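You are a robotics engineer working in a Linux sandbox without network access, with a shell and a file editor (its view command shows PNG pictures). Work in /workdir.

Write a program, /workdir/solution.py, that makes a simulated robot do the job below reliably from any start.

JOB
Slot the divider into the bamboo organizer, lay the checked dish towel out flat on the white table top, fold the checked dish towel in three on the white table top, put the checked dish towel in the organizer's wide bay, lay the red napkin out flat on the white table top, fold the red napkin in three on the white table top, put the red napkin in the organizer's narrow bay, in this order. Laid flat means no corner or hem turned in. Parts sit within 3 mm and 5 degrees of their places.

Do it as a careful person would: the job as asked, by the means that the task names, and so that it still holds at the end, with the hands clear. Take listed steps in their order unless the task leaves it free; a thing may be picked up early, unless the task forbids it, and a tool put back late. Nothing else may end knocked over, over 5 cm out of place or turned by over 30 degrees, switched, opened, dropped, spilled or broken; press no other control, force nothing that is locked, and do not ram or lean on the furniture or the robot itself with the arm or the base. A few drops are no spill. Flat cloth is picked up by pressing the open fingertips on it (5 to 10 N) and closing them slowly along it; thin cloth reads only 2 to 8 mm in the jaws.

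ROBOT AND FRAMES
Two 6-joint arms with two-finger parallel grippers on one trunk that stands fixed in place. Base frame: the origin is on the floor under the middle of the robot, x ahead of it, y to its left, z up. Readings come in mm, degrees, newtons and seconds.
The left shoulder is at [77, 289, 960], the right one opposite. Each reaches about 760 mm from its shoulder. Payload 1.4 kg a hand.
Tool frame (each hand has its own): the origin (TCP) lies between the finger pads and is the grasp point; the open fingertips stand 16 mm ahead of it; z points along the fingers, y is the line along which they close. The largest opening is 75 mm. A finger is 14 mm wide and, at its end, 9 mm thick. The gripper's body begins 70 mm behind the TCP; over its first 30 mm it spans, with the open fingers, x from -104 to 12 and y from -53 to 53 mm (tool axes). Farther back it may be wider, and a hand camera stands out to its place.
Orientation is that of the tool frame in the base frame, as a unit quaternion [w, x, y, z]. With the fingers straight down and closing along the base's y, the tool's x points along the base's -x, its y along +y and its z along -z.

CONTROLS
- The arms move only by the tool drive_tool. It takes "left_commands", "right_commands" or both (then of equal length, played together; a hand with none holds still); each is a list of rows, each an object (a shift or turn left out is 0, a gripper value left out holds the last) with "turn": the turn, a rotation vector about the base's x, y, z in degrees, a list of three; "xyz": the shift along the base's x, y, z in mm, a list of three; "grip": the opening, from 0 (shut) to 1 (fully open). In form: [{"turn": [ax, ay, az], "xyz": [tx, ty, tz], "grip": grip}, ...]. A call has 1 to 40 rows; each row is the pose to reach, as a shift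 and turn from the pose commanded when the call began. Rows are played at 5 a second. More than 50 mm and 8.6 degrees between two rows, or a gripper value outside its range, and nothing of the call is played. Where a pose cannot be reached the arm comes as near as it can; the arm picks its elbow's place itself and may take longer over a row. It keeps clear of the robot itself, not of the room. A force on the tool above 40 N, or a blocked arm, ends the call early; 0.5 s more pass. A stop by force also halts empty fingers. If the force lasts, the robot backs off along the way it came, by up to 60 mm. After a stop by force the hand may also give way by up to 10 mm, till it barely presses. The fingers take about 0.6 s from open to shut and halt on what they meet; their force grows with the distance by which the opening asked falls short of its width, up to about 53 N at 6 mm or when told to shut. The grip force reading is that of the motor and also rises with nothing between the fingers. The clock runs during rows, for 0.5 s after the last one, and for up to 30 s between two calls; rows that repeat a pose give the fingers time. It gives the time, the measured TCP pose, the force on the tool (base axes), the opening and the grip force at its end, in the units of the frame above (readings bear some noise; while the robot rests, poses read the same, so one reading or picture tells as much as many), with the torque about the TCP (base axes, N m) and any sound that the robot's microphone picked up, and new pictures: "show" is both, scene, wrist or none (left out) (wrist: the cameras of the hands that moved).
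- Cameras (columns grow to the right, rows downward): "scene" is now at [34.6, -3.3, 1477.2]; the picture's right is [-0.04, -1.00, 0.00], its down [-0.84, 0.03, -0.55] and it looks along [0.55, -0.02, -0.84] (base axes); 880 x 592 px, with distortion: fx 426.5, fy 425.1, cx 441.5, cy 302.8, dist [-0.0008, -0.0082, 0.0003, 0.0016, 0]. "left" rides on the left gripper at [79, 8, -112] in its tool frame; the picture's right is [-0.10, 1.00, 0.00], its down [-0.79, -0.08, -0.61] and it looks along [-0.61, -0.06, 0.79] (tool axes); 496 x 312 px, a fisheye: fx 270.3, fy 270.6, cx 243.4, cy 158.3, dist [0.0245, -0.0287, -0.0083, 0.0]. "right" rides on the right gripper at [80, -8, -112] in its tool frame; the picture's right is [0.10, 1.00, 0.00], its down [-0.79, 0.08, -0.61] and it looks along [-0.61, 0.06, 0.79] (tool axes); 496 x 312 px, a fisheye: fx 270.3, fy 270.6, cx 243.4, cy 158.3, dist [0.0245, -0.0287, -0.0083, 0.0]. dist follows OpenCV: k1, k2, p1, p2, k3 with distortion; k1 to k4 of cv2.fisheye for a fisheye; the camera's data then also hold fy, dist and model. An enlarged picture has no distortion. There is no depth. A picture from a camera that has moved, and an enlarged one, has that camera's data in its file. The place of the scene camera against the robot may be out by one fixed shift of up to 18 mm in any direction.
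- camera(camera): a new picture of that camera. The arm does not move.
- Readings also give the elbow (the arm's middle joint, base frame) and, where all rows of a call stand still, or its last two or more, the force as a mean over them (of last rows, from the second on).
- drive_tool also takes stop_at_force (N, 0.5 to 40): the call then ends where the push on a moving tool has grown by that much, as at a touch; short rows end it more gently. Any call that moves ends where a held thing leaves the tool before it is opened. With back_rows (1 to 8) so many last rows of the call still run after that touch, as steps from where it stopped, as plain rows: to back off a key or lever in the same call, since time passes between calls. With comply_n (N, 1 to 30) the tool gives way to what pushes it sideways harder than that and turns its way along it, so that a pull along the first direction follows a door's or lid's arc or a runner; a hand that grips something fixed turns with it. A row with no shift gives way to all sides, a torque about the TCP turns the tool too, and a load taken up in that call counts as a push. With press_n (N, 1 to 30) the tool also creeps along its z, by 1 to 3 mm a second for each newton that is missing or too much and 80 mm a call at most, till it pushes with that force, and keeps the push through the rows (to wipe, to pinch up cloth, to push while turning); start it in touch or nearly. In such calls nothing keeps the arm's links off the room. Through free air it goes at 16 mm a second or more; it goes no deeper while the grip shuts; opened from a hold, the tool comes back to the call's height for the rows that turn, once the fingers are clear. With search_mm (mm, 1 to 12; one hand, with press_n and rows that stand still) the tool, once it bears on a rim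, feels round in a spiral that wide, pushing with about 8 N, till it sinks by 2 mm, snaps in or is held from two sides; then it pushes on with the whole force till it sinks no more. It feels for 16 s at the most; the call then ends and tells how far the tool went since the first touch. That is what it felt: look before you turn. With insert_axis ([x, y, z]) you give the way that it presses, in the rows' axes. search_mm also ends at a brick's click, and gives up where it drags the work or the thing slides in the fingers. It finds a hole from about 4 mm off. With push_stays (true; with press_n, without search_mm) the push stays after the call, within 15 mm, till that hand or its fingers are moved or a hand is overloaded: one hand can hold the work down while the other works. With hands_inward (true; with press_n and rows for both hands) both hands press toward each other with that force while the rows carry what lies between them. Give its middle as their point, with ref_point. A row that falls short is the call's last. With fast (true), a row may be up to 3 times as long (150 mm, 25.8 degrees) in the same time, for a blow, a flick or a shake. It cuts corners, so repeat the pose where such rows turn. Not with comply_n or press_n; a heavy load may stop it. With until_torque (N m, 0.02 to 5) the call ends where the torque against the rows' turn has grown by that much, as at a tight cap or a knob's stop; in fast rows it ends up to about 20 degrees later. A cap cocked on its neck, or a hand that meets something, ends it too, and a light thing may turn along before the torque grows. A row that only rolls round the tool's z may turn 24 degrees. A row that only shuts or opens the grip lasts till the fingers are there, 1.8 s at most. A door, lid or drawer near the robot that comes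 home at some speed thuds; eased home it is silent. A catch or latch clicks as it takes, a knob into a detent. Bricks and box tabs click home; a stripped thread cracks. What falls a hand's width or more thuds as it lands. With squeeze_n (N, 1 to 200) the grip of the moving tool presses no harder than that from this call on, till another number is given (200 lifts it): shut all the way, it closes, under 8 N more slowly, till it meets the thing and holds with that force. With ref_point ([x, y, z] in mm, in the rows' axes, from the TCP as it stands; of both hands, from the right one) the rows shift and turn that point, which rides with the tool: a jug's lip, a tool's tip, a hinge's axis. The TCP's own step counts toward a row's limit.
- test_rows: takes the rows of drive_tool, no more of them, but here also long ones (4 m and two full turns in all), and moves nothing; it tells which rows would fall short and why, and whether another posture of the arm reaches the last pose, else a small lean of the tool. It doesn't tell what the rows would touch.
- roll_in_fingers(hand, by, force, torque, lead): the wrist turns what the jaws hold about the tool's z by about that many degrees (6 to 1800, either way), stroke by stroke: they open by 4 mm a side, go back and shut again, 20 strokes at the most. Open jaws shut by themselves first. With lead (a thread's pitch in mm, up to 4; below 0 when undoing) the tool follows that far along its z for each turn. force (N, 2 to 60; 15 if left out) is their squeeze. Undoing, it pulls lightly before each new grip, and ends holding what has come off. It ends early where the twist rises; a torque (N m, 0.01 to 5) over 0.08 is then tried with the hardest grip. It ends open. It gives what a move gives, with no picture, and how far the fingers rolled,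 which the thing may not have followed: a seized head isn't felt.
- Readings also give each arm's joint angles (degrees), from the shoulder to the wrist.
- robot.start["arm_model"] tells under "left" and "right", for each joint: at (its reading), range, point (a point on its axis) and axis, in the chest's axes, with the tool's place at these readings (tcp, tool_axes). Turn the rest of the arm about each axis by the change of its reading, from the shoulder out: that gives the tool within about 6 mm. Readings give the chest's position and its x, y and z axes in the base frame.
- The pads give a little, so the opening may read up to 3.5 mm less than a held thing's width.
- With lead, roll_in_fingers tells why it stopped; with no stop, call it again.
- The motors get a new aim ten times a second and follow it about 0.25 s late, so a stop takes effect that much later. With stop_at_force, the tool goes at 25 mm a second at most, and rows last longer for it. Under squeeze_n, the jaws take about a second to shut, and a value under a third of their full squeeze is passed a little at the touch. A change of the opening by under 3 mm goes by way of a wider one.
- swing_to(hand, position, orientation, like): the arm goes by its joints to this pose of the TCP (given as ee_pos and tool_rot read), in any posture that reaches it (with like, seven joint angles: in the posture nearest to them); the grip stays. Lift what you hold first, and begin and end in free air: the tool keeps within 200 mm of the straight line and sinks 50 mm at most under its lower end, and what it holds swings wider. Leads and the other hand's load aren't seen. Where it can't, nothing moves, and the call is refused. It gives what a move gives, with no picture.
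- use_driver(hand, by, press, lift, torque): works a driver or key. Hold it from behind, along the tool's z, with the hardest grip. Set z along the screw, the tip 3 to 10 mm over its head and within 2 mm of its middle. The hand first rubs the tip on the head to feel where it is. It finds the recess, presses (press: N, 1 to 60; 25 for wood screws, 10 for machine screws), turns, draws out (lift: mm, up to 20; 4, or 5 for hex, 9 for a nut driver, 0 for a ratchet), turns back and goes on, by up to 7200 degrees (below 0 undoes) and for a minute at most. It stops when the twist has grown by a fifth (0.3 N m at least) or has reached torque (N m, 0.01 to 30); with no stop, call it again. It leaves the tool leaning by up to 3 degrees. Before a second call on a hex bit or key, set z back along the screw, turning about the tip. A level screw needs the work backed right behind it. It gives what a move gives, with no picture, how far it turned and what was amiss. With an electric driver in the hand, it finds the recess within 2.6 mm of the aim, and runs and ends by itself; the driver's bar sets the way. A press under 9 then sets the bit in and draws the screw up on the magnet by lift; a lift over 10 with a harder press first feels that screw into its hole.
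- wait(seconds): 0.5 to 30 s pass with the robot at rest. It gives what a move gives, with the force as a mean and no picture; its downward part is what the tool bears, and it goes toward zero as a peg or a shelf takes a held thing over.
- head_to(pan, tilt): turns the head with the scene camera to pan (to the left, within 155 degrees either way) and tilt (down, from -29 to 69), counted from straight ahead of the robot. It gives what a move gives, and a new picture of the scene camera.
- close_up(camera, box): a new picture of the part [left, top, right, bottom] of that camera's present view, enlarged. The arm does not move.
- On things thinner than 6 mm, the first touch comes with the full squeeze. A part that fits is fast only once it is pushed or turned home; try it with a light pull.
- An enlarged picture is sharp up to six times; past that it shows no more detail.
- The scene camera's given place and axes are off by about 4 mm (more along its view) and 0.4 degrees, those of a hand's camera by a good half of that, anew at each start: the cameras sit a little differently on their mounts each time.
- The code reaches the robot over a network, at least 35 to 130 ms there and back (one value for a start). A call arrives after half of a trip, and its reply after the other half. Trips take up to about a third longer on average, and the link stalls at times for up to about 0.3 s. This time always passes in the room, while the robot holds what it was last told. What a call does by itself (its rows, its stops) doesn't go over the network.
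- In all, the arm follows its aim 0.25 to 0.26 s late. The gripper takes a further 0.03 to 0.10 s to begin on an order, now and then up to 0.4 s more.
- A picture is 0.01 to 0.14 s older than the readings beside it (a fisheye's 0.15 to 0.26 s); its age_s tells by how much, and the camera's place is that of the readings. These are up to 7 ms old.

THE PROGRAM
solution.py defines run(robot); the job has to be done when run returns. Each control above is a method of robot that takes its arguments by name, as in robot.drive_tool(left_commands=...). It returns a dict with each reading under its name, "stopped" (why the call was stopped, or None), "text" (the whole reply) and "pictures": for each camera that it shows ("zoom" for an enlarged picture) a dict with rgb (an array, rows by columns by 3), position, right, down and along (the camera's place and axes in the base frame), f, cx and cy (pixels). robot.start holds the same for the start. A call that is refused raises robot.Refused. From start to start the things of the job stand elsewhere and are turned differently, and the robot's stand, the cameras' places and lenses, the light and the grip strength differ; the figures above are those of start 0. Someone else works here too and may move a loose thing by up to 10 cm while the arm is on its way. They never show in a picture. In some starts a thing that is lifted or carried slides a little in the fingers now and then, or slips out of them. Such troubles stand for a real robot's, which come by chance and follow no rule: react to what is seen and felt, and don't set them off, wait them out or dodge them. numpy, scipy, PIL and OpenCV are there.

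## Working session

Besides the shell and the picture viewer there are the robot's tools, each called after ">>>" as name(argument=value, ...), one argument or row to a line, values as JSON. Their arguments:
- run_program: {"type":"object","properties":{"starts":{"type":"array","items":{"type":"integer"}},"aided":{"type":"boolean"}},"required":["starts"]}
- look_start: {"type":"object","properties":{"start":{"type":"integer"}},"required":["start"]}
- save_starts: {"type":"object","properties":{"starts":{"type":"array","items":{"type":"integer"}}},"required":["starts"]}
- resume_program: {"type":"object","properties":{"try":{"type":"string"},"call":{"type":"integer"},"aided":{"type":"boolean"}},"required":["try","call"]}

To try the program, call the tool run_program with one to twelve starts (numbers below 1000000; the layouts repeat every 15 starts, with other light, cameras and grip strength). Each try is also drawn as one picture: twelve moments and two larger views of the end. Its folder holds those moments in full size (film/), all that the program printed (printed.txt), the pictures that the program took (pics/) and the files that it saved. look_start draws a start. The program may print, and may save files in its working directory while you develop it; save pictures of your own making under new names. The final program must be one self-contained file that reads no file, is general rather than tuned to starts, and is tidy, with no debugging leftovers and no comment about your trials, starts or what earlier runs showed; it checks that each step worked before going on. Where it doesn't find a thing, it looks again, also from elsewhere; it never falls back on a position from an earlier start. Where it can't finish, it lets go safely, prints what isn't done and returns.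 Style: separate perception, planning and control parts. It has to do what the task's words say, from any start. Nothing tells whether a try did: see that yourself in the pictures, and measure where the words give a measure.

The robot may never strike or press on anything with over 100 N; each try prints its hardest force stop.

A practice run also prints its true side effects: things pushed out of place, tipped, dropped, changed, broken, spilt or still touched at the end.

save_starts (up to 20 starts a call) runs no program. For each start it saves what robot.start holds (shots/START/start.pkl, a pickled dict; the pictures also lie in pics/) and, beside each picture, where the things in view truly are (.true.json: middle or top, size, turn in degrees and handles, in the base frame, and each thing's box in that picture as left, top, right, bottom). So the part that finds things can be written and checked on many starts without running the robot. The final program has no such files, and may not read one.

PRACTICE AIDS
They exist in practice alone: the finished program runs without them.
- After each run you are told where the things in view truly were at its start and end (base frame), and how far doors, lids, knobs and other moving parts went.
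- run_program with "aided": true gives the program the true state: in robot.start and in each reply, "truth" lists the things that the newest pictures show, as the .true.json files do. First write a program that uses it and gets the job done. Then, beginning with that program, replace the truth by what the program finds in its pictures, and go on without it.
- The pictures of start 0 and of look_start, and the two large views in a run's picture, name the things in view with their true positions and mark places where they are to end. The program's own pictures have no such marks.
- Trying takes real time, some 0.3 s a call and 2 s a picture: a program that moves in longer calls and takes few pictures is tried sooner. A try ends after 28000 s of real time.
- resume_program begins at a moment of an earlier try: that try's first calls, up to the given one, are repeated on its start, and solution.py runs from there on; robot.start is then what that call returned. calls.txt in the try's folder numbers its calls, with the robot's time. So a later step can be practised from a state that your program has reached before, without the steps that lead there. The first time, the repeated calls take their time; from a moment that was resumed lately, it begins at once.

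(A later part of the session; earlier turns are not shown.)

>>> run_program(
  starts=[4120,4121,4122,4123,4124,4125,4126,4127,4128,4129,4130,4131],
  aided=true,
)

```text
start 4120: the program ran to its end; ended at 592 s after 422 calls; force stops 0; side effects: none; picture: runs/066_start4120/film.png
truly, at the start (base frame, mm): bamboo divider middle [620.0, 13.0, 772.0], turned -94.0 degrees; checked dish towel middle [470.0, 50.0, 759.0]; white table top top [635.0, -22.0, 740.0], turned 90.0 degrees; organizer's wide bay top [485.0, -260.0, 744.0], turned 0.0 degrees; red napkin middle [466.0, 354.0, 762.0]; organizer's narrow bay top [485.0, -406.0, 744.0], turned 0.0 degrees; bamboo organizer middle [485.0, -322.0, 762.0], turned 0.0 degrees; slotted rest middle [620.0, 13.0, 751.0], turned -94.0 degrees
truly, at the end (base frame, mm): bamboo divider middle [604.0, -353.0, 771.0], turned -168.0 degrees; checked dish towel middle [586.0, -263.0, 747.0]; white table top top [635.0, -22.0, 740.0], turned 90.0 degrees; organizer's wide bay top [586.0, -270.0, 744.0], turned 11.0 degrees; red napkin middle [593.0, -403.0, 754.0]; organizer's narrow bay top [615.0, -413.0, 744.0], turned 11.0 degrees; bamboo organizer middle [598.0, -330.0, 762.0], turned 11.0 degrees
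Done: the divider is in its slot, and both cloths lie folded in their bays.

start 4121: the program ran to its end; ended at 7623 s after 4888 calls; force stops 0; side effects: none; picture: runs/066_start4121/film.png
truly, at the start (base frame, mm): bamboo divider middle [722.0, -64.0, 772.0], turned -88.0 degrees; checked dish towel middle [470.0, 50.0, 759.0]; white table top top [635.0, -22.0, 740.0], turned 90.0 degrees; organizer's wide bay top [485.0, -260.0, 744.0], turned 0.0 degrees; red napkin middle [466.0, 354.0, 762.0]; organizer's narrow bay top [485.0, -406.0, 744.0], turned 0.0 degrees; bamboo organizer middle [485.0, -322.0, 762.0], turned 0.0 degrees
truly, at the end (base frame, mm): bamboo divider middle [487.0, -329.0, 771.0], turned -148.0 degrees; checked dish towel middle [450.0, 131.0, 741.0]; white table top top [635.0, -22.0, 740.0], turned 90.0 degrees; organizer's wide bay top [442.0, -257.0, 744.0], turned 32.0 degrees; red napkin middle [477.0, 393.0, 751.0]; organizer's narrow bay top [520.0, -381.0, 744.0], turned 32.0 degrees; bamboo organizer middle [475.0, -309.0, 762.0], turned 32.0 degrees
Stopped, as the checked dish towel does not lie flat. Not done: lay flat the checked dish towel, fold the checked dish towel, stow the checked dish towel, lay flat the red napkin, fold the red napkin, stow the red napkin.

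start 4122: the program ran to its end; ended at 586 s after 421 calls; force stops 0; side effects: none; picture: runs/066_start4122/film.png
truly, at the start (base frame, mm): bamboo divider middle [657.0, -8.0, 772.0], turned -93.0 degrees; checked dish towel middle [470.0, 50.0, 759.0]; white table top top [635.0, -22.0, 740.0], turned 90.0 degrees; organizer's wide bay top [485.0, -260.0, 744.0], turned 0.0 degrees; red napkin middle [466.0, 354.0, 762.0]; organizer's narrow bay top [485.0, -406.0, 744.0], turned 0.0 degrees; bamboo organizer middle [485.0, -322.0, 762.0], turned 0.0 degrees
truly, at the end (base frame, mm): bamboo divider middle [484.0, -345.0, 771.0], turned -180.0 degrees; checked dish towel middle [484.0, -251.0, 747.0]; white table top top [635.0, -22.0, 740.0], turned 90.0 degrees; organizer's wide bay top [484.0, -260.0, 744.0], turned 0.0 degrees; red napkin middle [495.0, -401.0, 747.0]; organizer's narrow bay top [484.0, -406.0, 744.0], turned 0.0 degrees; bamboo organizer middle [484.0, -322.0, 762.0], turned 0.0 degrees
Done: the divider is in its slot, and both cloths lie folded in their bays.

start 4123: the program ran to its end; ended at 1027 s after 700 calls; force stops 0; side effects: none; picture: runs/066_start4123/film.png
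truly, at the start (base frame, mm): bamboo divider middle [693.0, 2.0, 772.0], turned -64.0 degrees; checked dish towel middle [470.0, 50.0, 759.0]; white table top top [635.0, -22.0, 740.0], turned 90.0 degrees; organizer's wide bay top [485.0, -260.0, 744.0], turned 0.0 degrees; red napkin middle [466.0, 354.0, 762.0]; organizer's narrow bay top [485.0, -406.0, 744.0], turned 0.0 degrees; bamboo organizer middle [485.0, -322.0, 762.0], turned 0.0 degrees
truly, at the end (base frame, mm): bamboo divider middle [484.0, -345.0, 771.0], turned 180.0 degrees; checked dish towel middle [489.0, -252.0, 747.0]; white table top top [635.0, -22.0, 740.0], turned 90.0 degrees; organizer's wide bay top [485.0, -260.0, 744.0], turned 0.0 degrees; red napkin middle [495.0, -407.0, 747.0]; organizer's narrow bay top [485.0, -406.0, 744.0], turned 0.0 degrees; bamboo organizer middle [485.0, -322.0, 762.0], turned 0.0 degrees
Done: the divider is in its slot, and both cloths lie folded in their bays.

start 4124: the program ran to its end; ended at 632 s after 440 calls; force stops 0; side effects: none; picture: runs/066_start4124/film.png
truly, at the start (base frame, mm): bamboo divider middle [673.0, -45.0, 772.0], turned -90.0 degrees; checked dish towel middle [470.0, 50.0, 759.0]; white table top top [635.0, -22.0, 740.0], turned 90.0 degrees; organizer's wide bay top [485.0, -260.0, 744.0], turned 0.0 degrees; red napkin middle [466.0, 354.0, 762.0]; organizer's narrow bay top [485.0, -406.0, 744.0], turned 0.0 degrees; bamboo organizer middle [485.0, -322.0, 762.0], turned 0.0 degrees
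truly, at the end (base frame, mm): bamboo divider middle [484.0, -344.0, 771.0], turned 180.0 degrees; checked dish towel middle [499.0, -248.0, 747.0]; white table top top [635.0, -22.0, 740.0], turned 90.0 degrees; organizer's wide bay top [484.0, -260.0, 744.0], turned 0.0 degrees; red napkin middle [506.0, -402.0, 747.0]; organizer's narrow bay top [484.0, -406.0, 744.0], turned 0.0 degrees; bamboo organizer middle [484.0, -322.0, 762.0], turned 0.0 degrees
Done: the divider is in its slot, and both cloths lie folded in their bays.

start 4125: the program ran to its end; ended at 636 s after 428 calls; force stops 0; side effects: none; picture: runs/066_start4125/film.png
truly, at the start (base frame, mm): bamboo divider middle [633.0, 25.0, 772.0], turned -69.0 degrees; checked dish towel middle [470.0, 49.0, 759.0]; white table top top [635.0, -22.0, 740.0], turned 90.0 degrees; organizer's wide bay top [485.0, -261.0, 744.0], turned 0.0 degrees; red napkin middle [466.0, 353.0, 762.0]; organizer's narrow bay top [485.0, -407.0, 744.0], turned 0.0 degrees; bamboo organizer middle [485.0, -322.0, 762.0], turned 0.0 degrees; slotted rest middle [633.0, 25.0, 751.0], turned -69.0 degrees
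truly, at the end (base frame, mm): bamboo divider middle [483.0, -345.0, 771.0], turned 180.0 degrees; checked dish towel middle [480.0, -254.0, 747.0]; white table top top [635.0, -22.0, 740.0], turned 90.0 degrees; organizer's wide bay top [484.0, -260.0, 744.0], turned 0.0 degrees; red napkin middle [493.0, -405.0, 746.0]; organizer's narrow bay top [484.0, -406.0, 744.0], turned 0.0 degrees; bamboo organizer middle [484.0, -322.0, 762.0], turned 0.0 degrees
Done: the divider is in its slot, and both cloths lie folded in their bays.

start 4126: the program ran to its end; ended at 570 s after 392 calls; force stops 0; side effects: none; picture: runs/066_start4126/film.png
truly, at the start (base frame, mm): bamboo divider middle [677.0, 41.0, 772.0], turned -92.0 degrees; checked dish towel middle [470.0, 49.0, 759.0]; white table top top [635.0, -22.0, 740.0], turned 90.0 degrees; organizer's wide bay top [485.0, -261.0, 744.0], turned 0.0 degrees; red napkin middle [466.0, 353.0, 762.0]; organizer's narrow bay top [485.0, -407.0, 744.0], turned 0.0 degrees; bamboo organizer middle [485.0, -322.0, 762.0], turned 0.0 degrees
truly, at the end (base frame, mm): bamboo divider middle [485.0, -345.0, 771.0], turned -180.0 degrees; checked dish towel middle [478.0, -255.0, 747.0]; white table top top [635.0, -22.0, 740.0], turned 90.0 degrees; organizer's wide bay top [485.0, -261.0, 744.0], turned 0.0 degrees; red napkin middle [496.0, -408.0, 747.0]; organizer's narrow bay top [485.0, -407.0, 744.0], turned 0.0 degrees; bamboo organizer middle [485.0, -322.0, 762.0], turned 0.0 degrees
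Done: the divider is in its slot, and both cloths lie folded in their bays.

start 4127: the program ran to its end; ended at 612 s after 454 calls; force stops 0; side effects: none; picture: runs/066_start4127/film.png
truly, at the start (base frame, mm): bamboo divider middle [674.0, 7.0, 772.0], turned -107.0 degrees; checked dish towel middle [470.0, 49.0, 759.0]; white table top top [635.0, -22.0, 740.0], turned 90.0 degrees; organizer's wide bay top [485.0, -261.0, 744.0], turned 0.0 degrees; red napkin middle [466.0, 353.0, 762.0]; organizer's narrow bay top [485.0, -407.0, 744.0], turned 0.0 degrees; bamboo organizer middle [485.0, -322.0, 762.0], turned 0.0 degrees; slotted rest middle [674.0, 7.0, 751.0], turned -107.0 degrees
truly, at the end (base frame, mm): bamboo divider middle [486.0, -344.0, 771.0], turned 180.0 degrees; checked dish towel middle [495.0, -254.0, 747.0]; white table top top [635.0, -22.0, 740.0], turned 90.0 degrees; organizer's wide bay top [485.0, -260.0, 744.0], turned 0.0 degrees; red napkin middle [490.0, -410.0, 746.0]; organizer's narrow bay top [485.0, -406.0, 744.0], turned 0.0 degrees; bamboo organizer middle [485.0, -322.0, 762.0], turned 0.0 degrees
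Done: the divider is in its slot, and both cloths lie folded in their bays.

start 4128: the program ran to its end; ended at 536 s after 385 calls; force stops 0; side effects: none; picture: runs/066_start4128/film.png
truly, at the start (base frame, mm): bamboo divider middle [653.0, 2.0, 772.0], turned -86.0 degrees; checked dish towel middle [470.0, 50.0, 759.0]; white table top top [635.0, -22.0, 740.0], turned 90.0 degrees; organizer's wide bay top [485.0, -260.0, 744.0], turned 0.0 degrees; red napkin middle [466.0, 354.0, 762.0]; organizer's narrow bay top [485.0, -406.0, 744.0], turned 0.0 degrees; bamboo organizer middle [485.0, -322.0, 762.0], turned 0.0 degrees
truly, at the end (base frame, mm): bamboo divider middle [484.0, -345.0, 771.0], turned -180.0 degrees; checked dish towel middle [485.0, -252.0, 747.0]; white table top top [635.0, -22.0, 740.0], turned 90.0 degrees; organizer's wide bay top [485.0, -260.0, 744.0], turned 0.0 degrees; red napkin middle [496.0, -401.0, 748.0]; organizer's narrow bay top [485.0, -406.0, 744.0], turned 0.0 degrees; bamboo organizer middle [485.0, -322.0, 762.0], turned 0.0 degrees
Done: the divider is in its slot, and both cloths lie folded in their bays.

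start 4129: the program ran to its end; ended at 590 s after 415 calls; force stops 0; side effects: none; picture: runs/066_start4129/film.png
truly, at the start (base frame, mm): bamboo divider middle [625.0, 5.0, 772.0], turned -87.0 degrees; checked dish towel middle [470.0, 50.0, 759.0]; white table top top [635.0, -22.0, 740.0], turned 90.0 degrees; organizer's wide bay top [485.0, -260.0, 744.0], turned 0.0 degrees; red napkin middle [466.0, 354.0, 762.0]; organizer's narrow bay top [485.0, -406.0, 744.0], turned 0.0 degrees; bamboo organizer middle [485.0, -322.0, 762.0], turned 0.0 degrees; slotted rest middle [625.0, 5.0, 751.0], turned -87.0 degrees
truly, at the end (base frame, mm): bamboo divider middle [485.0, -345.0, 771.0], turned -180.0 degrees; checked dish towel middle [480.0, -252.0, 747.0]; white table top top [635.0, -22.0, 740.0], turned 90.0 degrees; organizer's wide bay top [484.0, -260.0, 744.0], turned 0.0 degrees; red napkin middle [491.0, -400.0, 747.0]; organizer's narrow bay top [484.0, -406.0, 744.0], turned 0.0 degrees; bamboo organizer middle [484.0, -322.0, 762.0], turned 0.0 degrees
Done: the divider is in its slot, and both cloths lie folded in their bays.

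start 4130: the program ran to its end; ended at 570 s after 395 calls; force stops 0; side effects: none; picture: runs/066_start4130/film.png
truly, at the start (base frame, mm): bamboo divider middle [650.0, 34.0, 772.0], turned -70.0 degrees; checked dish towel middle [470.0, 50.0, 759.0]; white table top top [635.0, -22.0, 740.0], turned 90.0 degrees; organizer's wide bay top [485.0, -260.0, 744.0], turned 0.0 degrees; red napkin middle [466.0, 354.0, 762.0]; organizer's narrow bay top [485.0, -406.0, 744.0], turned 0.0 degrees; bamboo organizer middle [485.0, -322.0, 762.0], turned 0.0 degrees
truly, at the end (base frame, mm): bamboo divider middle [483.0, -345.0, 771.0], turned -180.0 degrees; checked dish towel middle [483.0, -255.0, 748.0]; white table top top [635.0, -22.0, 740.0], turned 90.0 degrees; organizer's wide bay top [484.0, -260.0, 744.0], turned 0.0 degrees; red napkin middle [491.0, -401.0, 746.0]; organizer's narrow bay top [484.0, -406.0, 744.0], turned 0.0 degrees; bamboo organizer middle [484.0, -322.0, 762.0], turned 0.0 degrees
Done: the divider is in its slot, and both cloths lie folded in their bays.

start 4131: the program ran to its end; ended at 644 s after 456 calls; force stops 0; side effects: none; picture: runs/066_start4131/film.png
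truly, at the start (base frame, mm): bamboo divider middle [610.0, 19.0, 772.0], turned -91.0 degrees; checked dish towel middle [470.0, 50.0, 759.0]; white table top top [635.0, -22.0, 740.0], turned 90.0 degrees; organizer's wide bay top [485.0, -260.0, 744.0], turned 0.0 degrees; red napkin middle [466.0, 354.0, 762.0]; organizer's narrow bay top [485.0, -406.0, 744.0], turned 0.0 degrees; bamboo organizer middle [485.0, -322.0, 762.0], turned 0.0 degrees; slotted rest middle [610.0, 19.0, 751.0], turned -91.0 degrees
truly, at the end (base frame, mm): bamboo divider middle [485.0, -345.0, 771.0], turned -180.0 degrees; checked dish towel middle [485.0, -254.0, 747.0]; white table top top [635.0, -22.0, 740.0], turned 90.0 degrees; organizer's wide bay top [485.0, -260.0, 744.0], turned 0.0 degrees; red napkin middle [490.0, -406.0, 746.0]; organizer's narrow bay top [485.0, -406.0, 744.0], turned 0.0 degrees; bamboo organizer middle [485.0, -322.0, 762.0], turned 0.0 degrees
Done: the divider is in its slot, and both cloths lie folded in their bays.
```

```bash
cd /workdir; head -150 runs/066_start4121/log.txt | cut -c1-230
```

```text
[4 t=4] organizer [ 490.5 -302.5] -0.31 914.9
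[4 t=4] survey [ 5.5 19.5  0.6] -1 297.01
[6 t=4] organizer [ 485.1 -322. ] -0.31 913.76
[22 t=28] touch {'right': ((20.9), (0.1), ([-1.6, -0.9,  9. ]))} 3
[22 t=28] cal right [ 0.2  0.1 -0.   4.3 -0.6 -0.2 24.3 20.2  1.  -0.4  0.2 -0. ] 0.1
[27 t=33] organizer [ 485.1 -322. ] -0.31 913.8
[29 t=33] organizer [ 485.1 -322. ] -0.32 919.68
[45 t=56] touch {'left': ((23.4), (-0.1), ([-1. ,  0.5,  7.7]))} 3
[45 t=56] cal left [ 0.9  0.   0.   4.1 -2.   1.  22.3 24.4 -1.1  0.1  0.1 -0.1] -0.08
[50 t=61] organizer [ 485.1 -322. ] -0.32 917.72
[50 t=61] recentre [ 7.1 22.8 -0.4] [-1.6 -3.3  0.9]
[55 t=68] divider fit [0.2 0.3 0. ] 327.36 meas [725.6 -64.7 772. ] -88.13 0.02 true [722.0, -64.0, 772.0] -88.0 [746.0, 798.0]
[60 t=82] closed 7.5 [2.1 0.9 0. ]
[64 t=89] organizer [ 485.1 -322.1] -0.31 652.99
[67 t=94] touch {'right': ((47.3), (33.1), ([-3.7, -0.6,  8.1]))} 2
[73 t=100] held 344.19 [-0.2 -0.3 -0.4] 44 108
[73 t=100] trued [-0.1  0.8  0.1] -1.13
[74 t=103] hover [ 1.7 -0.7 -1.6]
[75 t=106] hover [-0.6 -0.7 -1.2]
[76 t=106] hover (([ 487, -345,  829]), -179, 4, ([792, 866])) (([ 485, -322,  762]), 0, 0, ([740, 785])) [-0.1  0.   0.6] 7.5
[77 t=110] down [4.7 0.9 3.4]
[78 t=111] pressed 6 [-0.6  1.1 13.2]
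[79 t=111] press (([ 485, -345,  790]), -180, 6, ([748, 833])) (([ 486, -322,  762]), 0, 0, ([740, 785])) [-1.2 -0.3  5.1] 7.5
[83 t=117] organizer [ 476.3 -309.7] 31.95 437.29
[86 t=121] organizer [ 476.1 -309.6] 31.94 533.38
[87 t=121] organizer [ 476.2 -309.7] 31.93 769.07
[90 t=125] organizer [ 476.4 -309.8] 31.92 517.14
[100 t=138] held 347.03 [-0.  -0.1 -0.1] 41 96
[100 t=138] trued [ 0.1 -0.8  0.1] 0.45
[101 t=140] hover [ 0.7  0.2 -0.9]
[102 t=140] hover (([ 489, -324,  829]), -149, 5, ([792, 867])) (([ 476, -308,  762]), 32, 0, ([740, 785])) [0.2 0.6 0.4] 7.5
[103 t=144] down [ 4.9 -2.5 -0.2]
[105 t=147] pressed 6 [-0.9 -2.5 -7.8]
[106 t=147] press (([ 487, -329,  771]), -148, 1, ([745, 797])) (([ 475, -309,  762]), 32, 0, ([740, 785])) [-2.2 -0.3  7.4] 7.5
[111 t=154] organizer [ 475.2 -310.6] 31.92 759.32
[112 t=154] divider fit [ 3.6  2.1 -0.1] 695.94 meas [ 491.  -328.   770.9] 31.61 0.03 true [487.0, -329.0, 771.0] -148.0 [745.0, 797.0]
[112 t=154] divider fit [-0.9  2.1 -0. ] 329.09 meas [ 486.4 -328.1  791. ] 31.48 7.5 true [487.0, -329.0, 771.0] -148.0 [745.0, 797.0]
[112 t=154] divider fit [-2.5 -0.1  0.3] 212.08 meas [ 484.8 -330.3  791.3] 32.29 -7.49 true [487.0, -329.0, 771.0] -148.0 [745.0, 797.0]
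[112 t=154] seated [ 4.2 -0.1 -0.1] 695.94 329.09
[113 t=154] keep s0
[115 t=154] look che cover 0.29 c [475.8  38.3] [130.  194.8] yaw 18.67 slack inf fold 135.99 | true [[371, 108, 741], [403, -45, 741], [545, -16, 748], [517, 165, 743]] 799.0
[116 t=154] organizer [ 475.2 -310.6] 31.93 764.2
[118 t=154] look che cover 0.3 c [479.1  38.2] [131.1 195.6] yaw 18.42 slack inf fold 134.94 | true [[371, 108, 741], [403, -45, 741], [545, -16, 748], [517, 165, 743]] 799.0
[118 t=154] slide {'left': (([507.4, 149.8]), ([578., 311.])), 'right': (([426.7, -28.5]), ([336.7, -45.7]))}
[123 t=164] match left [-6. -2.] 0.63 z -0.66 off [5.7 2.8]
[124 t=164] match right [-3.  0.] 0.93 z -1.25 off [ 3.7 -0.8]
[129 t=173] look che cover 0.82 c [483.   95.4] [232.7 331.4] yaw -2.93 slack inf fold 202.1 | true [[325, -61, 741], [592, -74, 741], [579, 312, 743], [401, 283, 741]] 780.0
[129 t=173] slide {'left': (([424. , 267.2]), ([338., 311.])), 'right': (([346.3, -42. ]), ([336.7, -45.7]))}
[134 t=182] match left [-6.  3.] 0.89 z -0.77 off [ 6.9 -2.1]
[135 t=182] match right [-3.  1.] 0.98 z -1.4 off [ 3.5 -1.4]
[144 t=195] look che cover 0.97 c [459.2 122.9] [266.5 361. ] yaw -1.53 slack 32.79 fold 231.65 | true [[324, 310, 742], [321, -55, 741], [585, -59, 741], [577, 312, 743]] 759.0
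[144 t=195] edge hang True
[144 t=195] slide {'left': (([541.5, 272. ]), ([537. , 299.9])), 'right': (([530.4, -28.9]), ([534.1, -33.6]))}
[149 t=205] match left [-6.  0.] 0.86 z 0.21 off [5.9 0.7]
[150 t=205] match right [-1.  0.] 0.98 z -1.62 off [1.5 0.3]
[159 t=223] look che cover 0.99 c [455.4 136.4] [268.5 368.9] yaw 1.72 slack 19.92 fold 239.58 | true [[314, 312, 741], [326, -49, 741], [592, -44, 741], [572, 321, 747]] 760.0
[159 t=223] slide {'left': (([581.1, -30.6]), ([579.9, -37. ])), 'right': (([346.1, -30.7]), ([336.7, -45.7]))}
[164 t=233] match left [-3.  4.] 0.94 z -2.04 off [ 7.4 -7.2]
[165 t=233] match right [-2. -1.] 0.97 z -2.04 off [2.5 0.7]
[173 t=245] look che cover 0.99 c [461.2 130.1] [268.6 368.1] yaw 1.71 slack inf fold 238.75 | true [[320, 306, 741], [330, -56, 741], [593, -51, 741], [562, 329, 743]] 760.0
[173 t=245] slide {'left': (([344.5, 291.6]), ([338., 311.])), 'right': (([350.9, -38. ]), ([336.7, -45.7]))}
[178 t=254] match left [-6.  3.] 0.93 z -1.1 off [ 6.1 -2. ]
[179 t=254] match right [-2.  0.] 0.98 z -1.17 off [ 2.7 -1.2]
[188 t=266] look che cover 0.99 c [456.5 130.2] [268.4 369.5] yaw 1.43 slack 14.03 fold 240.18 | true [[316, 309, 741], [325, -57, 741], [589, -51, 741], [562, 329, 743]] 760.0
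[188 t=266] slide {'left': (([573.2, 304.7]), ([578., 311.])), 'right': (([345.7, -38.6]), ([336.7, -45.7]))}
[193 t=275] match left [-7.  1.] 0.79 z -0.03 off [ 7.2 -0.8]
[194 t=275] match right [-3.  0.] 0.98 z -1.35 off [ 4. -0.]
[203 t=287] look che cover 1.0 c [456.4 129.8] [268.8 369.8] yaw 1.5 slack inf fold 240.5 | true [[316, 309, 741], [324, -58, 741], [589, -52, 741], [566, 331, 743]] 758.0
[203 t=287] slide {'left': (([339.7, 294.6]), ([338., 311.])), 'right': (([578.8, -31.8]), ([578.8, -31.8]))}
[208 t=296] match left [-7.  3.] 0.94 z -1.05 off [ 7.6 -3.2]
[209 t=296] match right [-1. -2.] 0.98 z -2.59 off [2.8 2.8]
[218 t=309] look che cover 0.98 c [458.6 135.3] [265.3 367.6] yaw 0.72 slack 17.34 fold 238.24 | true [[318, 316, 741], [325, -47, 741], [589, -50, 741], [566, 331, 743]] 759.0
[218 t=309] edge hang True
[218 t=309] slide {'left': (([534.2, 293.9]), ([537. , 299.9])), 'right': (([535.5, -21.1]), ([534.1, -33.6]))}
[223 t=319] match left [-6.  3.] 0.81 z 0.11 off [ 6.3 -2.1]
[224 t=319] match right [-1.  0.] 0.98 z -1.81 off [1.6 1.5]
[233 t=337] look che cover 1.0 c [455.2 133.8] [269.  370.1] yaw 0.6 slack 17.03 fold 240.72 | true [[317, 314, 741], [322, -50, 741], [587, -50, 741], [558, 322, 776]] 776.0
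[233 t=337] slide {'left': (([342. , -38.4]), ([336.1, -53.1])), 'right': (([577.8, -31.7]), ([577.7, -37.8]))}
[239 t=352] match left [-3.  5.] 0.96 z -2.96 off [ 4.3 -5.4]
[240 t=352] match right [0. 0.] 0.98 z -2.55 off [3.2 0.7]
[249 t=364] look che cover 1.0 c [452.1 126.6] [269.9 369.9] yaw 2.25 slack 14.54 fold 240.6 | true [[310, 305, 741], [324, -62, 741], [589, -53, 741], [550, 317, 776]] 776.0
[249 t=364] slide {'left': (([333.9, 290.2]), ([338., 311.])), 'right': (([343.9, -42.9]), ([336.7, -45.7]))}
[254 t=373] match left [-7.  3.] 0.94 z -1.13 off [ 7.2 -2.8]
[255 t=373] match right [-2. -1.] 0.98 z -1.15 off [2.5 0.6]
[263 t=384] look che cover 1.0 c [452.5 126.9] [268.8 370.6] yaw 2.03 slack 14.29 fold 241.3 | true [[310, 306, 741], [322, -62, 741], [589, -53, 741], [552, 319, 774]] 774.0
[263 t=384] slide {'left': (([335. , 291.7]), ([338., 311.])), 'right': (([580. , -35.6]), ([579. , -40.1]))}
[268 t=394] match left [-6.  3.] 0.94 z -1.11 off [ 6.4 -2.3]
[269 t=394] match right [1. 0.] 0.98 z -2.16 off [ 1.5 -0.5]
[278 t=407] look che cover 0.98 c [456.8 133.8] [264. 369.] yaw 1.06 slack 19.96 fold 239.62 | true [[316, 315, 741], [323, -48, 741], [590, -53, 741], [565, 332, 741]] 754.0
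[278 t=407] slide {'left': (([565.5, 315.4]), ([578., 311.])), 'right': (([344.2, -29. ]), ([336.7, -45.7]))}
[283 t=416] match left [-8.  2.] 0.91 z 0.26 off [ 7.3 -1.4]
[284 t=416] match right [-3.  0.] 0.98 z -1.42 off [ 3.8 -0.1]
[293 t=428] look che cover 1.0 c [456.1 129.6] [268.  371.9] yaw 0.53 slack 14.74 fold 242.59 | true [[319, 313, 741], [320, -55, 741], [588, -57, 741], [575, 329, 741]] 757.0
[293 t=428] edge hang True
[293 t=428] slide {'left': (([533.6, 293.1]), ([537. , 299.9])), 'right': (([533.6, -27.1]), ([534.1, -33.6]))}
[298 t=438] match left [-6.  0.] 0.61 z 0.66 off [4.9 0.3]
[299 t=438] match right [-1. -1.] 0.98 z -1.56 off [1.2 1.1]
[304 t=451] look che cover 1.0 c [455.9 132.2] [268.2 373.9] yaw 0.78 slack 16.2 fold 244.57 | true [[321, 313, 741], [323, -52, 741], [587, -56, 741], [577, 330, 741]] 758.0
[304 t=451] slide {'left': (([342.4, -41.1]), ([336.1, -53.1])), 'right': (([574.9, -35.5]), ([574.7, -41.7]))}
[309 t=462] match left [-4.  4.] 0.96 z -3.03 off [ 4.5 -4.1]
[310 t=462] match right [ 2. -3.] 0.97 z -3.34 off [0.4 4.8]
[318 t=475] look che cover 1.01 c [454.7 126.9] [269.4 374.6] yaw 2.12 slack 13.82 fold 245.28 | true [[316, 306, 741], [325, -62, 741], [590, -58, 741], [573, 327, 741]] 758.0
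[318 t=475] slide {'left': (([340.2, 291. ]), ([338., 311.])), 'right': (([344.6, -43.2]), ([336.7, -45.7]))}
[323 t=484] match left [-7.  3.] 0.95 z -1.1 off [ 6.7 -3. ]
[324 t=484] match right [-3.  0.] 0.98 z -1.52 off [ 4.6 -0.1]
[333 t=496] look che cover 1.01 c [454.4 128.4] [269.  373.5] yaw 1.64 slack 13.3 fold 244.17 | true [[317, 309, 741], [322, -60, 741], [589, -56, 741], [573, 327, 741]] 758.0
[333 t=496] slide {'left': (([340.8, 294.5]), ([338., 311.]))}
[338 t=504] match left [-7.  3.] 0.95 z -1.04 off [ 6.5 -2.5]
[347 t=515] look che cover 1.0 c [451.6 135.3] [268.  372.6] yaw 0.11 slack 14.21 fold 243.32 | true [[318, 320, 741], [314, -48, 741], [581, -52, 741], [573, 329, 741]] 759.0
[347 t=515] slide {'left': (([334.7, -36.3]), ([336.1, -53.1])), 'right': (([571.8, -33.8]), ([577.5, -46.9]))}
[353 t=530] match left [-4.  5.] 0.96 z -2.7 off [ 5.1 -5.2]
[354 t=530] match right [ 0. -1.] 0.98 z -2.04 off [1.3 1.1]
[363 t=543] look che cover 1.01 c [453.  125.1] [268.6 375.2] yaw 1.92 slack 14.53 fold 245.82 | true [[315, 305, 741], [321, -63, 741], [588, -61, 741], [571, 325, 741]] 759.0
[363 t=543] edge hang True
[363 t=543] slide {'left': (([526.5, 300.1]), ([537. , 299.9])), 'right': (([534.9, -32.3]), ([534.1, -33.6]))}
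[368 t=552] match left [-8.  1.] 0.88 z 0.26 off [ 7.5 -0.1]
[369 t=552] match right [ 0. -2.] 0.98 z -1.67 off [1.  2.1]
[378 t=570] look che cover 1.0 c [452.7 127.7] [268.7 373.3] yaw 0.01 slack 14.23 fold 243.96 | true [[322, 311, 741], [318, -57, 741], [583, -61, 741], [580, 320, 741]] 758.0
[378 t=570] slide {'left': (([344.7, 296.5]), ([338., 311.])), 'right': (([338.1, -37.2]), ([336.7, -45.7]))}
[383 t=580] match left [-6.  3.] 0.94 z -0.73 off [ 6.  -3.4]
[384 t=580] match right [-2.  0.] 0.98 z -1.3 off [ 2.3 -0.7]
[393 t=592] look che cover 1.0 c [452.1 128.5] [267.9 374.2] yaw 0.07 slack 12.86 fold 244.87 | true [[319, 312, 741], [318, -56, 741], [581, -61, 741], [578, 323, 741]] 758.0
[393 t=592] slide {'left': (([342.5, 297.1]), ([338., 311.])), 'right': (([568.1, -39.1]), ([573.7, -43.8]))}
[398 t=603] match left [-7.  3.] 0.94 z -0.91 off [ 7.  -2.3]
[399 t=603] match right [ 2. -2.] 0.98 z -2.42 off [0.5 2.4]
[405 t=611] SETBACK the checked dish towel does not lie flat
[408 t=617] look che cover 0.97 c [452.9 131.3] [263.3 369.7] yaw 0.04 slack 20.77 fold 240.32 | true [[321, 315, 741], [320, -49, 741], [585, -59, 741], [577, 326, 741]] 759.0
[409 t=617] organizer [ 475.2 -310.6] 31.93 764.19
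[411 t=617] look che cover 0.99 c [455.8 132.2] [265.  372.3] yaw 0.02 slack 18.54 fold 243.0 | true [[321, 315, 741], [320, -49, 741], [585, -59, 741], [577, 326, 741]] 759.0
[411 t=617] edge hang True
[411 t=617] slide {'left': (([533.3, 300.4]), ([537. , 299.9])), 'right': (([530.4, -28.3]), ([534.1, -33.6]))}
[416 t=628] match left [-7.  1.] 0.9 z 0.66 off [ 6.2 -0.5]
[417 t=628] match right [ 0. -1.] 0.98 z -1.44 off [-0.7  0.5]
[426 t=646] look che cover 1.0 c [454.9 128.9] [268.3 371.3] yaw 1.2 slack 15.41 fold 241.94 | true [[321, 309, 741], [325, -57, 741], [589, -57, 741], [577, 322, 741]] 758.0
[426 t=646] slide {'left': (([344. , 294.4]), ([338., 311.])), 'right': (([344.8, -38.3]), ([336.7, -45.7]))}
[431 t=654] match left [-7.  3.] 0.95 z -0.8 off [ 7.5 -2.8]
[432 t=654] match right [-2.  0.] 0.98 z -1.15 off [ 2.7 -0.4]
[441 t=667] look che cover 1.0 c [454.2 129.3] [267.7 373.2] yaw 1.15 slack 13.31 fold 243.83 | true [[318, 311, 741], [323, -57, 741], [586, -57, 741], [576, 325, 741]] 758.0
[441 t=667] slide {'left': (([341.8, 296.6]), ([338., 311.])), 'right': (([575.7, -39. ]), ([575. , -42.2]))}
[446 t=677] match left [-6.  3.] 0.95 z -0.6 off [ 6.2 -2.5]
[447 t=677] match right [ 2. -3.] 0.98 z -2.48 off [-1.6  3.4]
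[456 t=691] look che cover 0.99 c [454.2 135.2] [265.4 371.5] yaw 0.52 slack 12.85 fold 242.17 | true [[319, 319, 741], [321, -48, 741], [585, -53, 741], [575, 326, 741]] 759.0
[456 t=691] slide {'left': (([341.4, -37. ]), ([336.1, -53.1])), 'right': (([573.2, -32.5]), ([574.2, -40.8]))}
[462 t=708] match left [-3.  6.] 0.96 z -2.86 off [ 4.1 -5.3]
[463 t=708] match right [ 3. -5.] 0.96 z -3.46 off [-0.7  6.2]
[471 t=721] look che cover 1.0 c [452.3 128.3] [268.7 372. ] yaw 2.46 slack 12.93 fold 242.72 | true [[312, 307, 741], [324, -60, 741], [589, -55, 741], [569, 327, 742]] 758.0
[471 t=721] slide {'left': (([335.6, 293.4]), ([338., 311.]))}
[476 t=728] match left [-6.  4.] 0.95 z -1.18 off [ 5.5 -3.4]
[485 t=740] look che cover 0.99 c [450.5 134.9] [266.5 371.8] yaw 0.35 slack 14.55 fold 242.46 | true [[316, 320, 741], [315, -47, 741], [582, -52, 741], [569, 328, 742]] 759.0
[485 t=740] edge hang True
```

```bash
cd /workdir; python3 dev/ev.py 066 cr; grep -h 'end real' runs/066*/log.txt
```

```text
4120 x321  15/20   0/20 w132 133 top18 last B
      A 109/11 108/ 7 L-17 | B 114/10 110/ 8 L-17 | C 114/11 109/ 8 L-17 | D 114/11 107/ 8 L-18
      A 110/11 108/ 7 L-17 | B 113/10 110/ 8 L-17 | C 110/11 109/ 9 L-17 | D 112/11 110/ 7 L-18
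4122 x334  -1/26  -1/26 w134 129 top21 last D
      A 118/ 6  81/36 L-10 | B 116/ 7 103/20 L-11 | C 114/ 6 101/19 L-12 | D 119/ 8  97/34 L-11
      A 117/ 7  79/38 L-10 | B 118/ 7  94/36 L-11 | C 118/ 6 100/23 L-11 | D 118/ 8  99/33 L-12
4123 x330   0/26   0/26 w135 134 top6 last A
      A 117/ 4 110/ 6 L-14 | B 118/ 4 103/15 L-14 | C 121/ 3 108/12 L-14 | D 120/ 5 109/ 7 L-12
      A 116/ 3 111/ 4 L-14 | B 122/ 3 113/ 4 L-14 | C 121/ 3 112/ 5 L-14 | D 122/ 4 116/ 3 L-12
4124 x336   1/26   1/26 w135 134 top9 last C
      A 116/ 5 108/ 8 L-17 | B 119/ 6 108/ 9 L-17 | C 116/ 5  99/21 L-18 | D 119/ 6 110/ 8 L-15
      A 117/ 5 108/ 7 L-17 | B 117/ 5 108/ 9 L-16 | C 118/ 5 111/ 7 L-17 | D 120/ 6 109/ 8 L-15
4125 x315  14/20  -1/20 w132 132 top14 last B
      A 114/ 9 105/ 5 L-17 | B 111/10 107/ 5 L-17 | C 112/10 106/ 5 L-16 | D 112/10 104/13 L-19
      A 112/ 9 105/ 6 L-18 | B 112/10 104/ 6 L-17 | C 112/10 105/ 5 L-17 | D 113/11 105/ 6 L-18
4126 x333  -1/26  -1/26 w152 127 top23 last A
      A 119/ 5 109/ 4 L-12 | B 117/ 5 105/23 L-11 | C 118/ 5 107/ 5 L-11 | D 119/ 7 105/ 4 L-12
      A 104/11 100/ 3 L-12 | B 116/ 5 108/ 4 L-11 | C 114/ 5 105/ 4 L-10 | D 121/ 6 110/ 4 L-12
4127 x330  -1/26  -1/26 w134 131 top8 last D
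      A 118/ 4 109/ 6 L-14 | B 120/ 4 109/ 8 L-14 | C 121/ 4 109/10 L-14 | D 109/ 6 103/18 L-13
      A 118/ 4 109/ 6 L-14 | B 120/ 5 107/ 9 L-14 | C 119/ 4 110/ 9 L-14 | D 121/ 6 108/ 8 L-12
4128 x334  -1/26  -1/26 w135 134 top7 last A
      A 116/ 6 109/ 6 L-11 | B 116/ 6 113/ 0 L-10 | C 118/ 5 115/ 1 L -8 | D 114/ 7 113/ 1 L -9
      A 115/ 6 112/ 1 L-11 | B 118/ 6 114/ 4 L-11 | C 118/ 5 112/ 6 L -9 | D 118/ 8 114/ 6 L -9
4129 x322  15/20   0/20 w133 133 top8 last C
      A 101/10 101/16 L-18 | B 111/12 112/ 1 L-17 | C 110/13 113/18 L-14 | D 111/14 110/17 L-15
      A 106/12 111/ 1 L-17 | B 111/12 111/ 7 L-16 | C 109/12 112/ 5 L-14 | D 112/13 114/ 5 L-16
4130 x319   0/14   0/20 w132 142 top21 last C
      A 112/ 7  81/37 L-15 | B 116/ 8  99/27 L-15 | C 116/ 8  97/28 L-15 | D 118/ 8  98/31 L-15
      A 115/ 6  80/35 L-15 | B 117/ 7  97/30 L-14 | C 117/ 7 108/31 L-14 | D 118/ 7  98/31 L-16
4131 x313  15/20   0/20 w133 134 top7 last C
      A 112/ 7 109/ 5 L-17 | B 114/ 8 111/ 5 L-17 | C 114/ 8 110/ 9 L-17 | D 110/ 9 105/11 L-18
      A 112/ 8 110/ 5 L-17 | B 113/ 8 111/ 5 L-17 | C 114/ 7 112/ 4 L-17 | D 114/ 9 110/ 6 L-18
4120 x347   0/32   0/20 w78 74 top31 last B
      A  53/10  50/27 L -2 | B  60/16  50/61 L -2 | C  47/14  41/20 L -2 | D  54/11  36/25 L -1
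      A  60/12  49/19 L -2 | B  61/10  48/27 L -2 | C  48/15  39/21 L -2 | D  58/11  48/25 L -2
4122 x343  -1/32  -1/20 w101 91 top14 last D
      A  81/ 6  28/24 L  0 | B  62/16  51/34 L  1 | C  76/ 7  27/27 L -2 | D  61/17  52/32 L  1
      A  82/ 7  51/26 L  1 | B  81/ 7  53/31 L  1 | C  80/ 7  44/14 L -2 | D  81/ 8  53/ 4 L  2
4123 x345   0/32   0/26 w75 101 top23 last A
      A  48/17  53/ 7 L 19 | B  51/20  55/26 L 20 | C  47/19  76/ 7 L 18 | D  50/17  75/ 7 L 18
      A  47/18  78/ 6 L 19 | B  48/19  78/ 6 L 19 | C  45/21  79/ 6 L 18 | D  50/18  78/ 6 L 19
4124 x351   1/32   1/20 w100 78 top20 last C
      A  56/20  51/58 L -5 | B  57/20  55/52 L -6 | C  65/10  42/19 L -6 | D  58/18  45/47 L -5
      A  72/11  35/30 L -6 | B  76/10  56/24 L -6 | C  78/ 9  44/16 L -6 | D  66/11  28/30 L -5
4125 x337  -1/32  -1/20 w83 81 top4 last B
      A  62/18  50/32 L 13 | B  62/17  51/30 L 13 | C  61/19  48/34 L 13 | D  62/10  51/32 L 14
      A  62/16  49/33 L 13 | B  62/16  51/31 L 13 | C  67/ 8  51/30 L 13 | D  62/ 8  49/34 L 13
4126 x353  -1/32  -1/20 w83 82 top4 last A
      A  61/17  48/31 L -2 | B  62/17  48/30 L -2 | C  65/ 8  41/17 L -3 | D  61/17  47/32 L -2
      A  62/18  50/32 L -2 | B  61/18  51/30 L -2 | C  57/17  61/ 5 L -3 | D  62/18  50/32 L -2
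4127 x350  -4/38  -4/32 w81 81 top4 last D
      A  57/21  64/16 L 27 | B  56/25  61/21 L 28 | C  54/11  54/ 7 L 27 | D  57/20  65/15 L 33
      A  55/24  64/17 L 27 | B  57/20  64/16 L 27 | C  52/11  60/11 L 27 | D  57/20  66/14 L 33
4128 x351   0/32   0/20 w90 78 top22 last A
      A  62/16  54/27 L -2 | B  62/15  56/24 L  1 | C  64/ 7  55/ 5 L -2 | D  62/15  60/20 L -2
      A  68/ 8  52/ 7 L -2 | B  62/16  56/24 L  1 | C  65/ 7  50/ 9 L -2 | D  62/ 9  57/23 L -2
4129 x360  -2/38  -2/26 w82 74 top24 last C
      A  59/22  64/17 L 23 | B  59/21  65/15 L 22 | C  58/10  54/ 8 L 22 | D  60/21  65/15 L 22
      A  58/21  64/16 L 22 | B  59/21  64/16 L 22 | C  56/ 4  53/10 L 22 | D  59/20  66/14 L 22
4130 x347   0/32   0/20 w102 100 top3 last C
      A  59/21  50/35 L -0 | B  59/20  52/32 L -1 | C  71/ 9  38/17 L -0 | D  73/10  43/16 L -0
      A  80/ 9  43/18 L -0 | B  79/ 9  60/ 2 L -0 | C  77/ 9  70/ 2 L -0 | D  80/10  72/ 3 L  0
4131 x337   0/32   0/26 w102 101 top6 last C
      A  60/ 8  51/ 6 L 21 | B  77/ 9  53/ 6 L 22 | C  68/ 9  48/12 L 18 | D  60/19  58/24 L 23
      A  79/ 9  56/ 6 L 21 | B  79/ 9  59/ 7 L 21 | C  78/ 9  77/ 6 L 19 | D  80/10  55/ 7 L 22
[422 t=588] end real 1224.96
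[4888 t=7623] end real 9997.24
[421 t=585] end real 1232.56
[700 t=1026] end real 1632.45
[440 t=631] end real 1264.38
[428 t=634] end real 1269.01
[392 t=568] end real 1157.43
[454 t=611] end real 1242.19
[385 t=535] end real 1086.93
[415 t=589] end real 1189.55
[395 t=569] end real 1154.15
[456 t=643] end real 1284.34
```

View /workdir/runs/066_start4121/film.png

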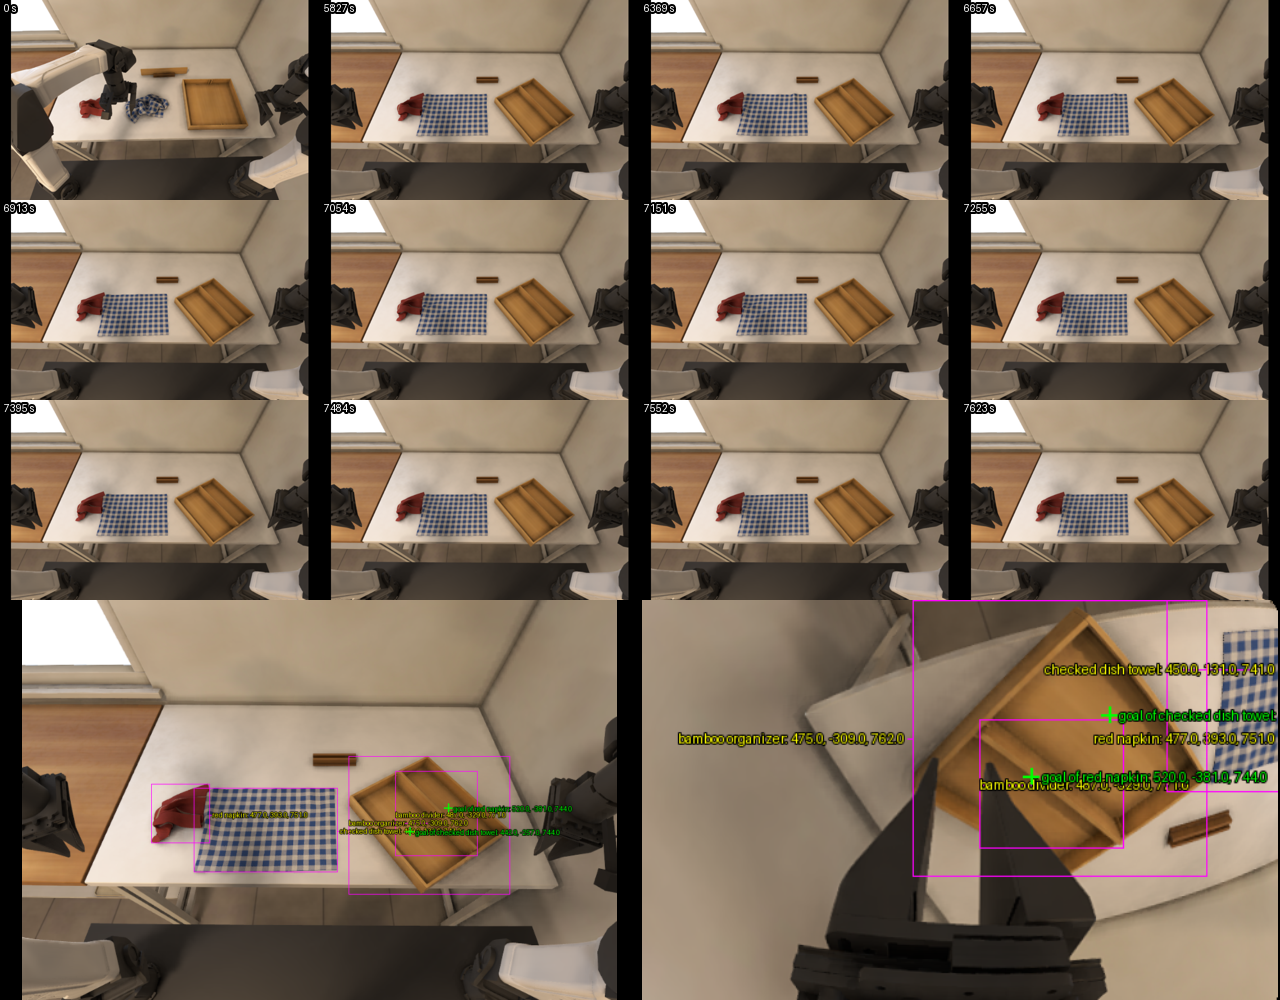

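```bash
cd /workdir; sed -n 76,92p runs/066_start4121/calls.txt | cut -c1-260; ls runs/066_start4121/pics | head -60 | tr '\n' ' '; echo; grep -n 'organizer\|hover\|press\|down\|SETB\|!\|held\|trued' runs/066_start4120/log.txt | cut -c1-200 | head -50
```

```text
76 105.9 s camera
77 109.6 s drive_tool
78 111.0 s drive_tool
79 111.1 s camera
80 115.2 s drive_tool
81 117.3 s drive_tool
82 117.4 s camera
83 117.5 s close_up
84 121.2 s drive_tool
85 121.3 s camera
86 121.5 s close_up
87 121.7 s close_up
88 124.8 s drive_tool
89 125.0 s camera
90 125.1 s close_up
91 127.2 s drive_tool
92 128.7 s drive_tool
000_left.json 000_left.png 000_right.json 000_right.png 000_scene.json 000_scene.png 002_scene.json 002_scene.png 003_scene.json 003_scene.png 004_zoom.json 004_zoom.png 005_scene.json 005_scene.png 006_zoom.json 006_zoom.png 009_right.json 009_right.png 013_right.json 013_right.png 016_right.json 016_right.png 020_right.json 020_right.png 029_scene.json 029_scene.png 030_scene.json 030_scene.png 031_zoom.json 031_zoom.png 032_scene.json 032_scene.png 033_zoom.json 033_zoom.png 037_left.json 037_left.png 040_left.json 040_left.png 044_left.json 044_left.png 047_left.json 047_left.png 056_scene.json 056_scene.png 057_scene.json 057_scene.png 058_zoom.json 058_zoom.png 059_scene.json 059_scene.png 060_zoom.json 060_zoom.png 063_scene.json 063_scene.png 064_zoom.json 064_zoom.png 075_scene.json 075_scene.png 076_zoom.json 076_zoom.png 
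1:[4 t=3] organizer [ 489.2 -328.9] -0.1 1264.14
3:[6 t=3] organizer [ 485.1 -322. ] -0.1 1263.75
6:[27 t=33] organizer [ 485. -322.] -0.11 1265.82
7:[29 t=33] organizer [ 485.1 -322. ] -0.1 1261.79
10:[50 t=61] organizer [ 485.1 -322. ] -0.1 1267.84
14:[64 t=84] organizer [ 485.2 -322. ] -0.1 971.48
16:[73 t=95] held 387.98 [-2. -0. -0.] 50 50
17:[73 t=95] trued [-1.9  0.9  0.1] -0.29
18:[74 t=98] hover [ 0.   0.5 -0.6]
19:[75 t=98] hover (([ 486, -343,  830]), -180, 5, ([792, 868])) (([ 485, -322,  762]), 0, 0, ([740, 785])) [0.5 1.2 1.4] 7.4
20:[76 t=102] down [ 5.  -0.4  2.2]
21:[78 t=104] pressed 6 [ 0.5 -0.7 -1.3]
22:[79 t=104] press (([ 485, -345,  771]), -180, 0, ([745, 797])) (([ 484, -322,  762]), 0, 0, ([740, 785])) [-3.4 -1.   9.7] 7.4
23:[84 t=111] organizer [ 484.2 -322.1] -0.13 1263.8
30:[89 t=111] organizer [ 484.3 -322.1] -0.13 1267.27
80:[200 t=287] organizer [ 484.3 -322.1] -0.13 1257.22
82:[201 t=287] organizer [ 484.3 -322.1] -0.13 1257.22
88:[220 t=325] organizer [ 484.3 -322. ] -0.12 1027.54
92:[235 t=345] organizer [ 484.3 -322.1] -0.12 1152.45
98:[242 t=345] organizer [ 484.3 -322.1] -0.13 1140.37
147:[352 t=507] organizer [ 484.3 -322.1] -0.13 1158.51
149:[353 t=507] organizer [ 484.3 -322.1] -0.13 1154.48
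155:[376 t=548] organizer [ 484.3 -322.1] -0.14 989.26
158:[382 t=560]    ! right hand out of reach, approached as far as the arm can: row 1 (row 1: the arm can't take that pose from this posture; short by 0.0 mm and 3.0 degrees)
160:[392 t=568] organizer [ 545.4 -341.6] 11.39 364.68
161:[393 t=568] organizer [ 598.4 -330.9] 11.37 1010.28
166:[406 t=588] organizer [ 598.4 -330.9] 11.38 1171.85
170:[409 t=588] SETBACK the fingers cannot reach the red napkin in its bay
172:[412 t=588] organizer [ 598.4 -330.9] 11.38 1169.65
176:[415 t=588] SETBACK the fingers cannot reach the red napkin in its bay
178:[418 t=588] organizer [ 598.4 -330.9] 11.38 1171.85
```

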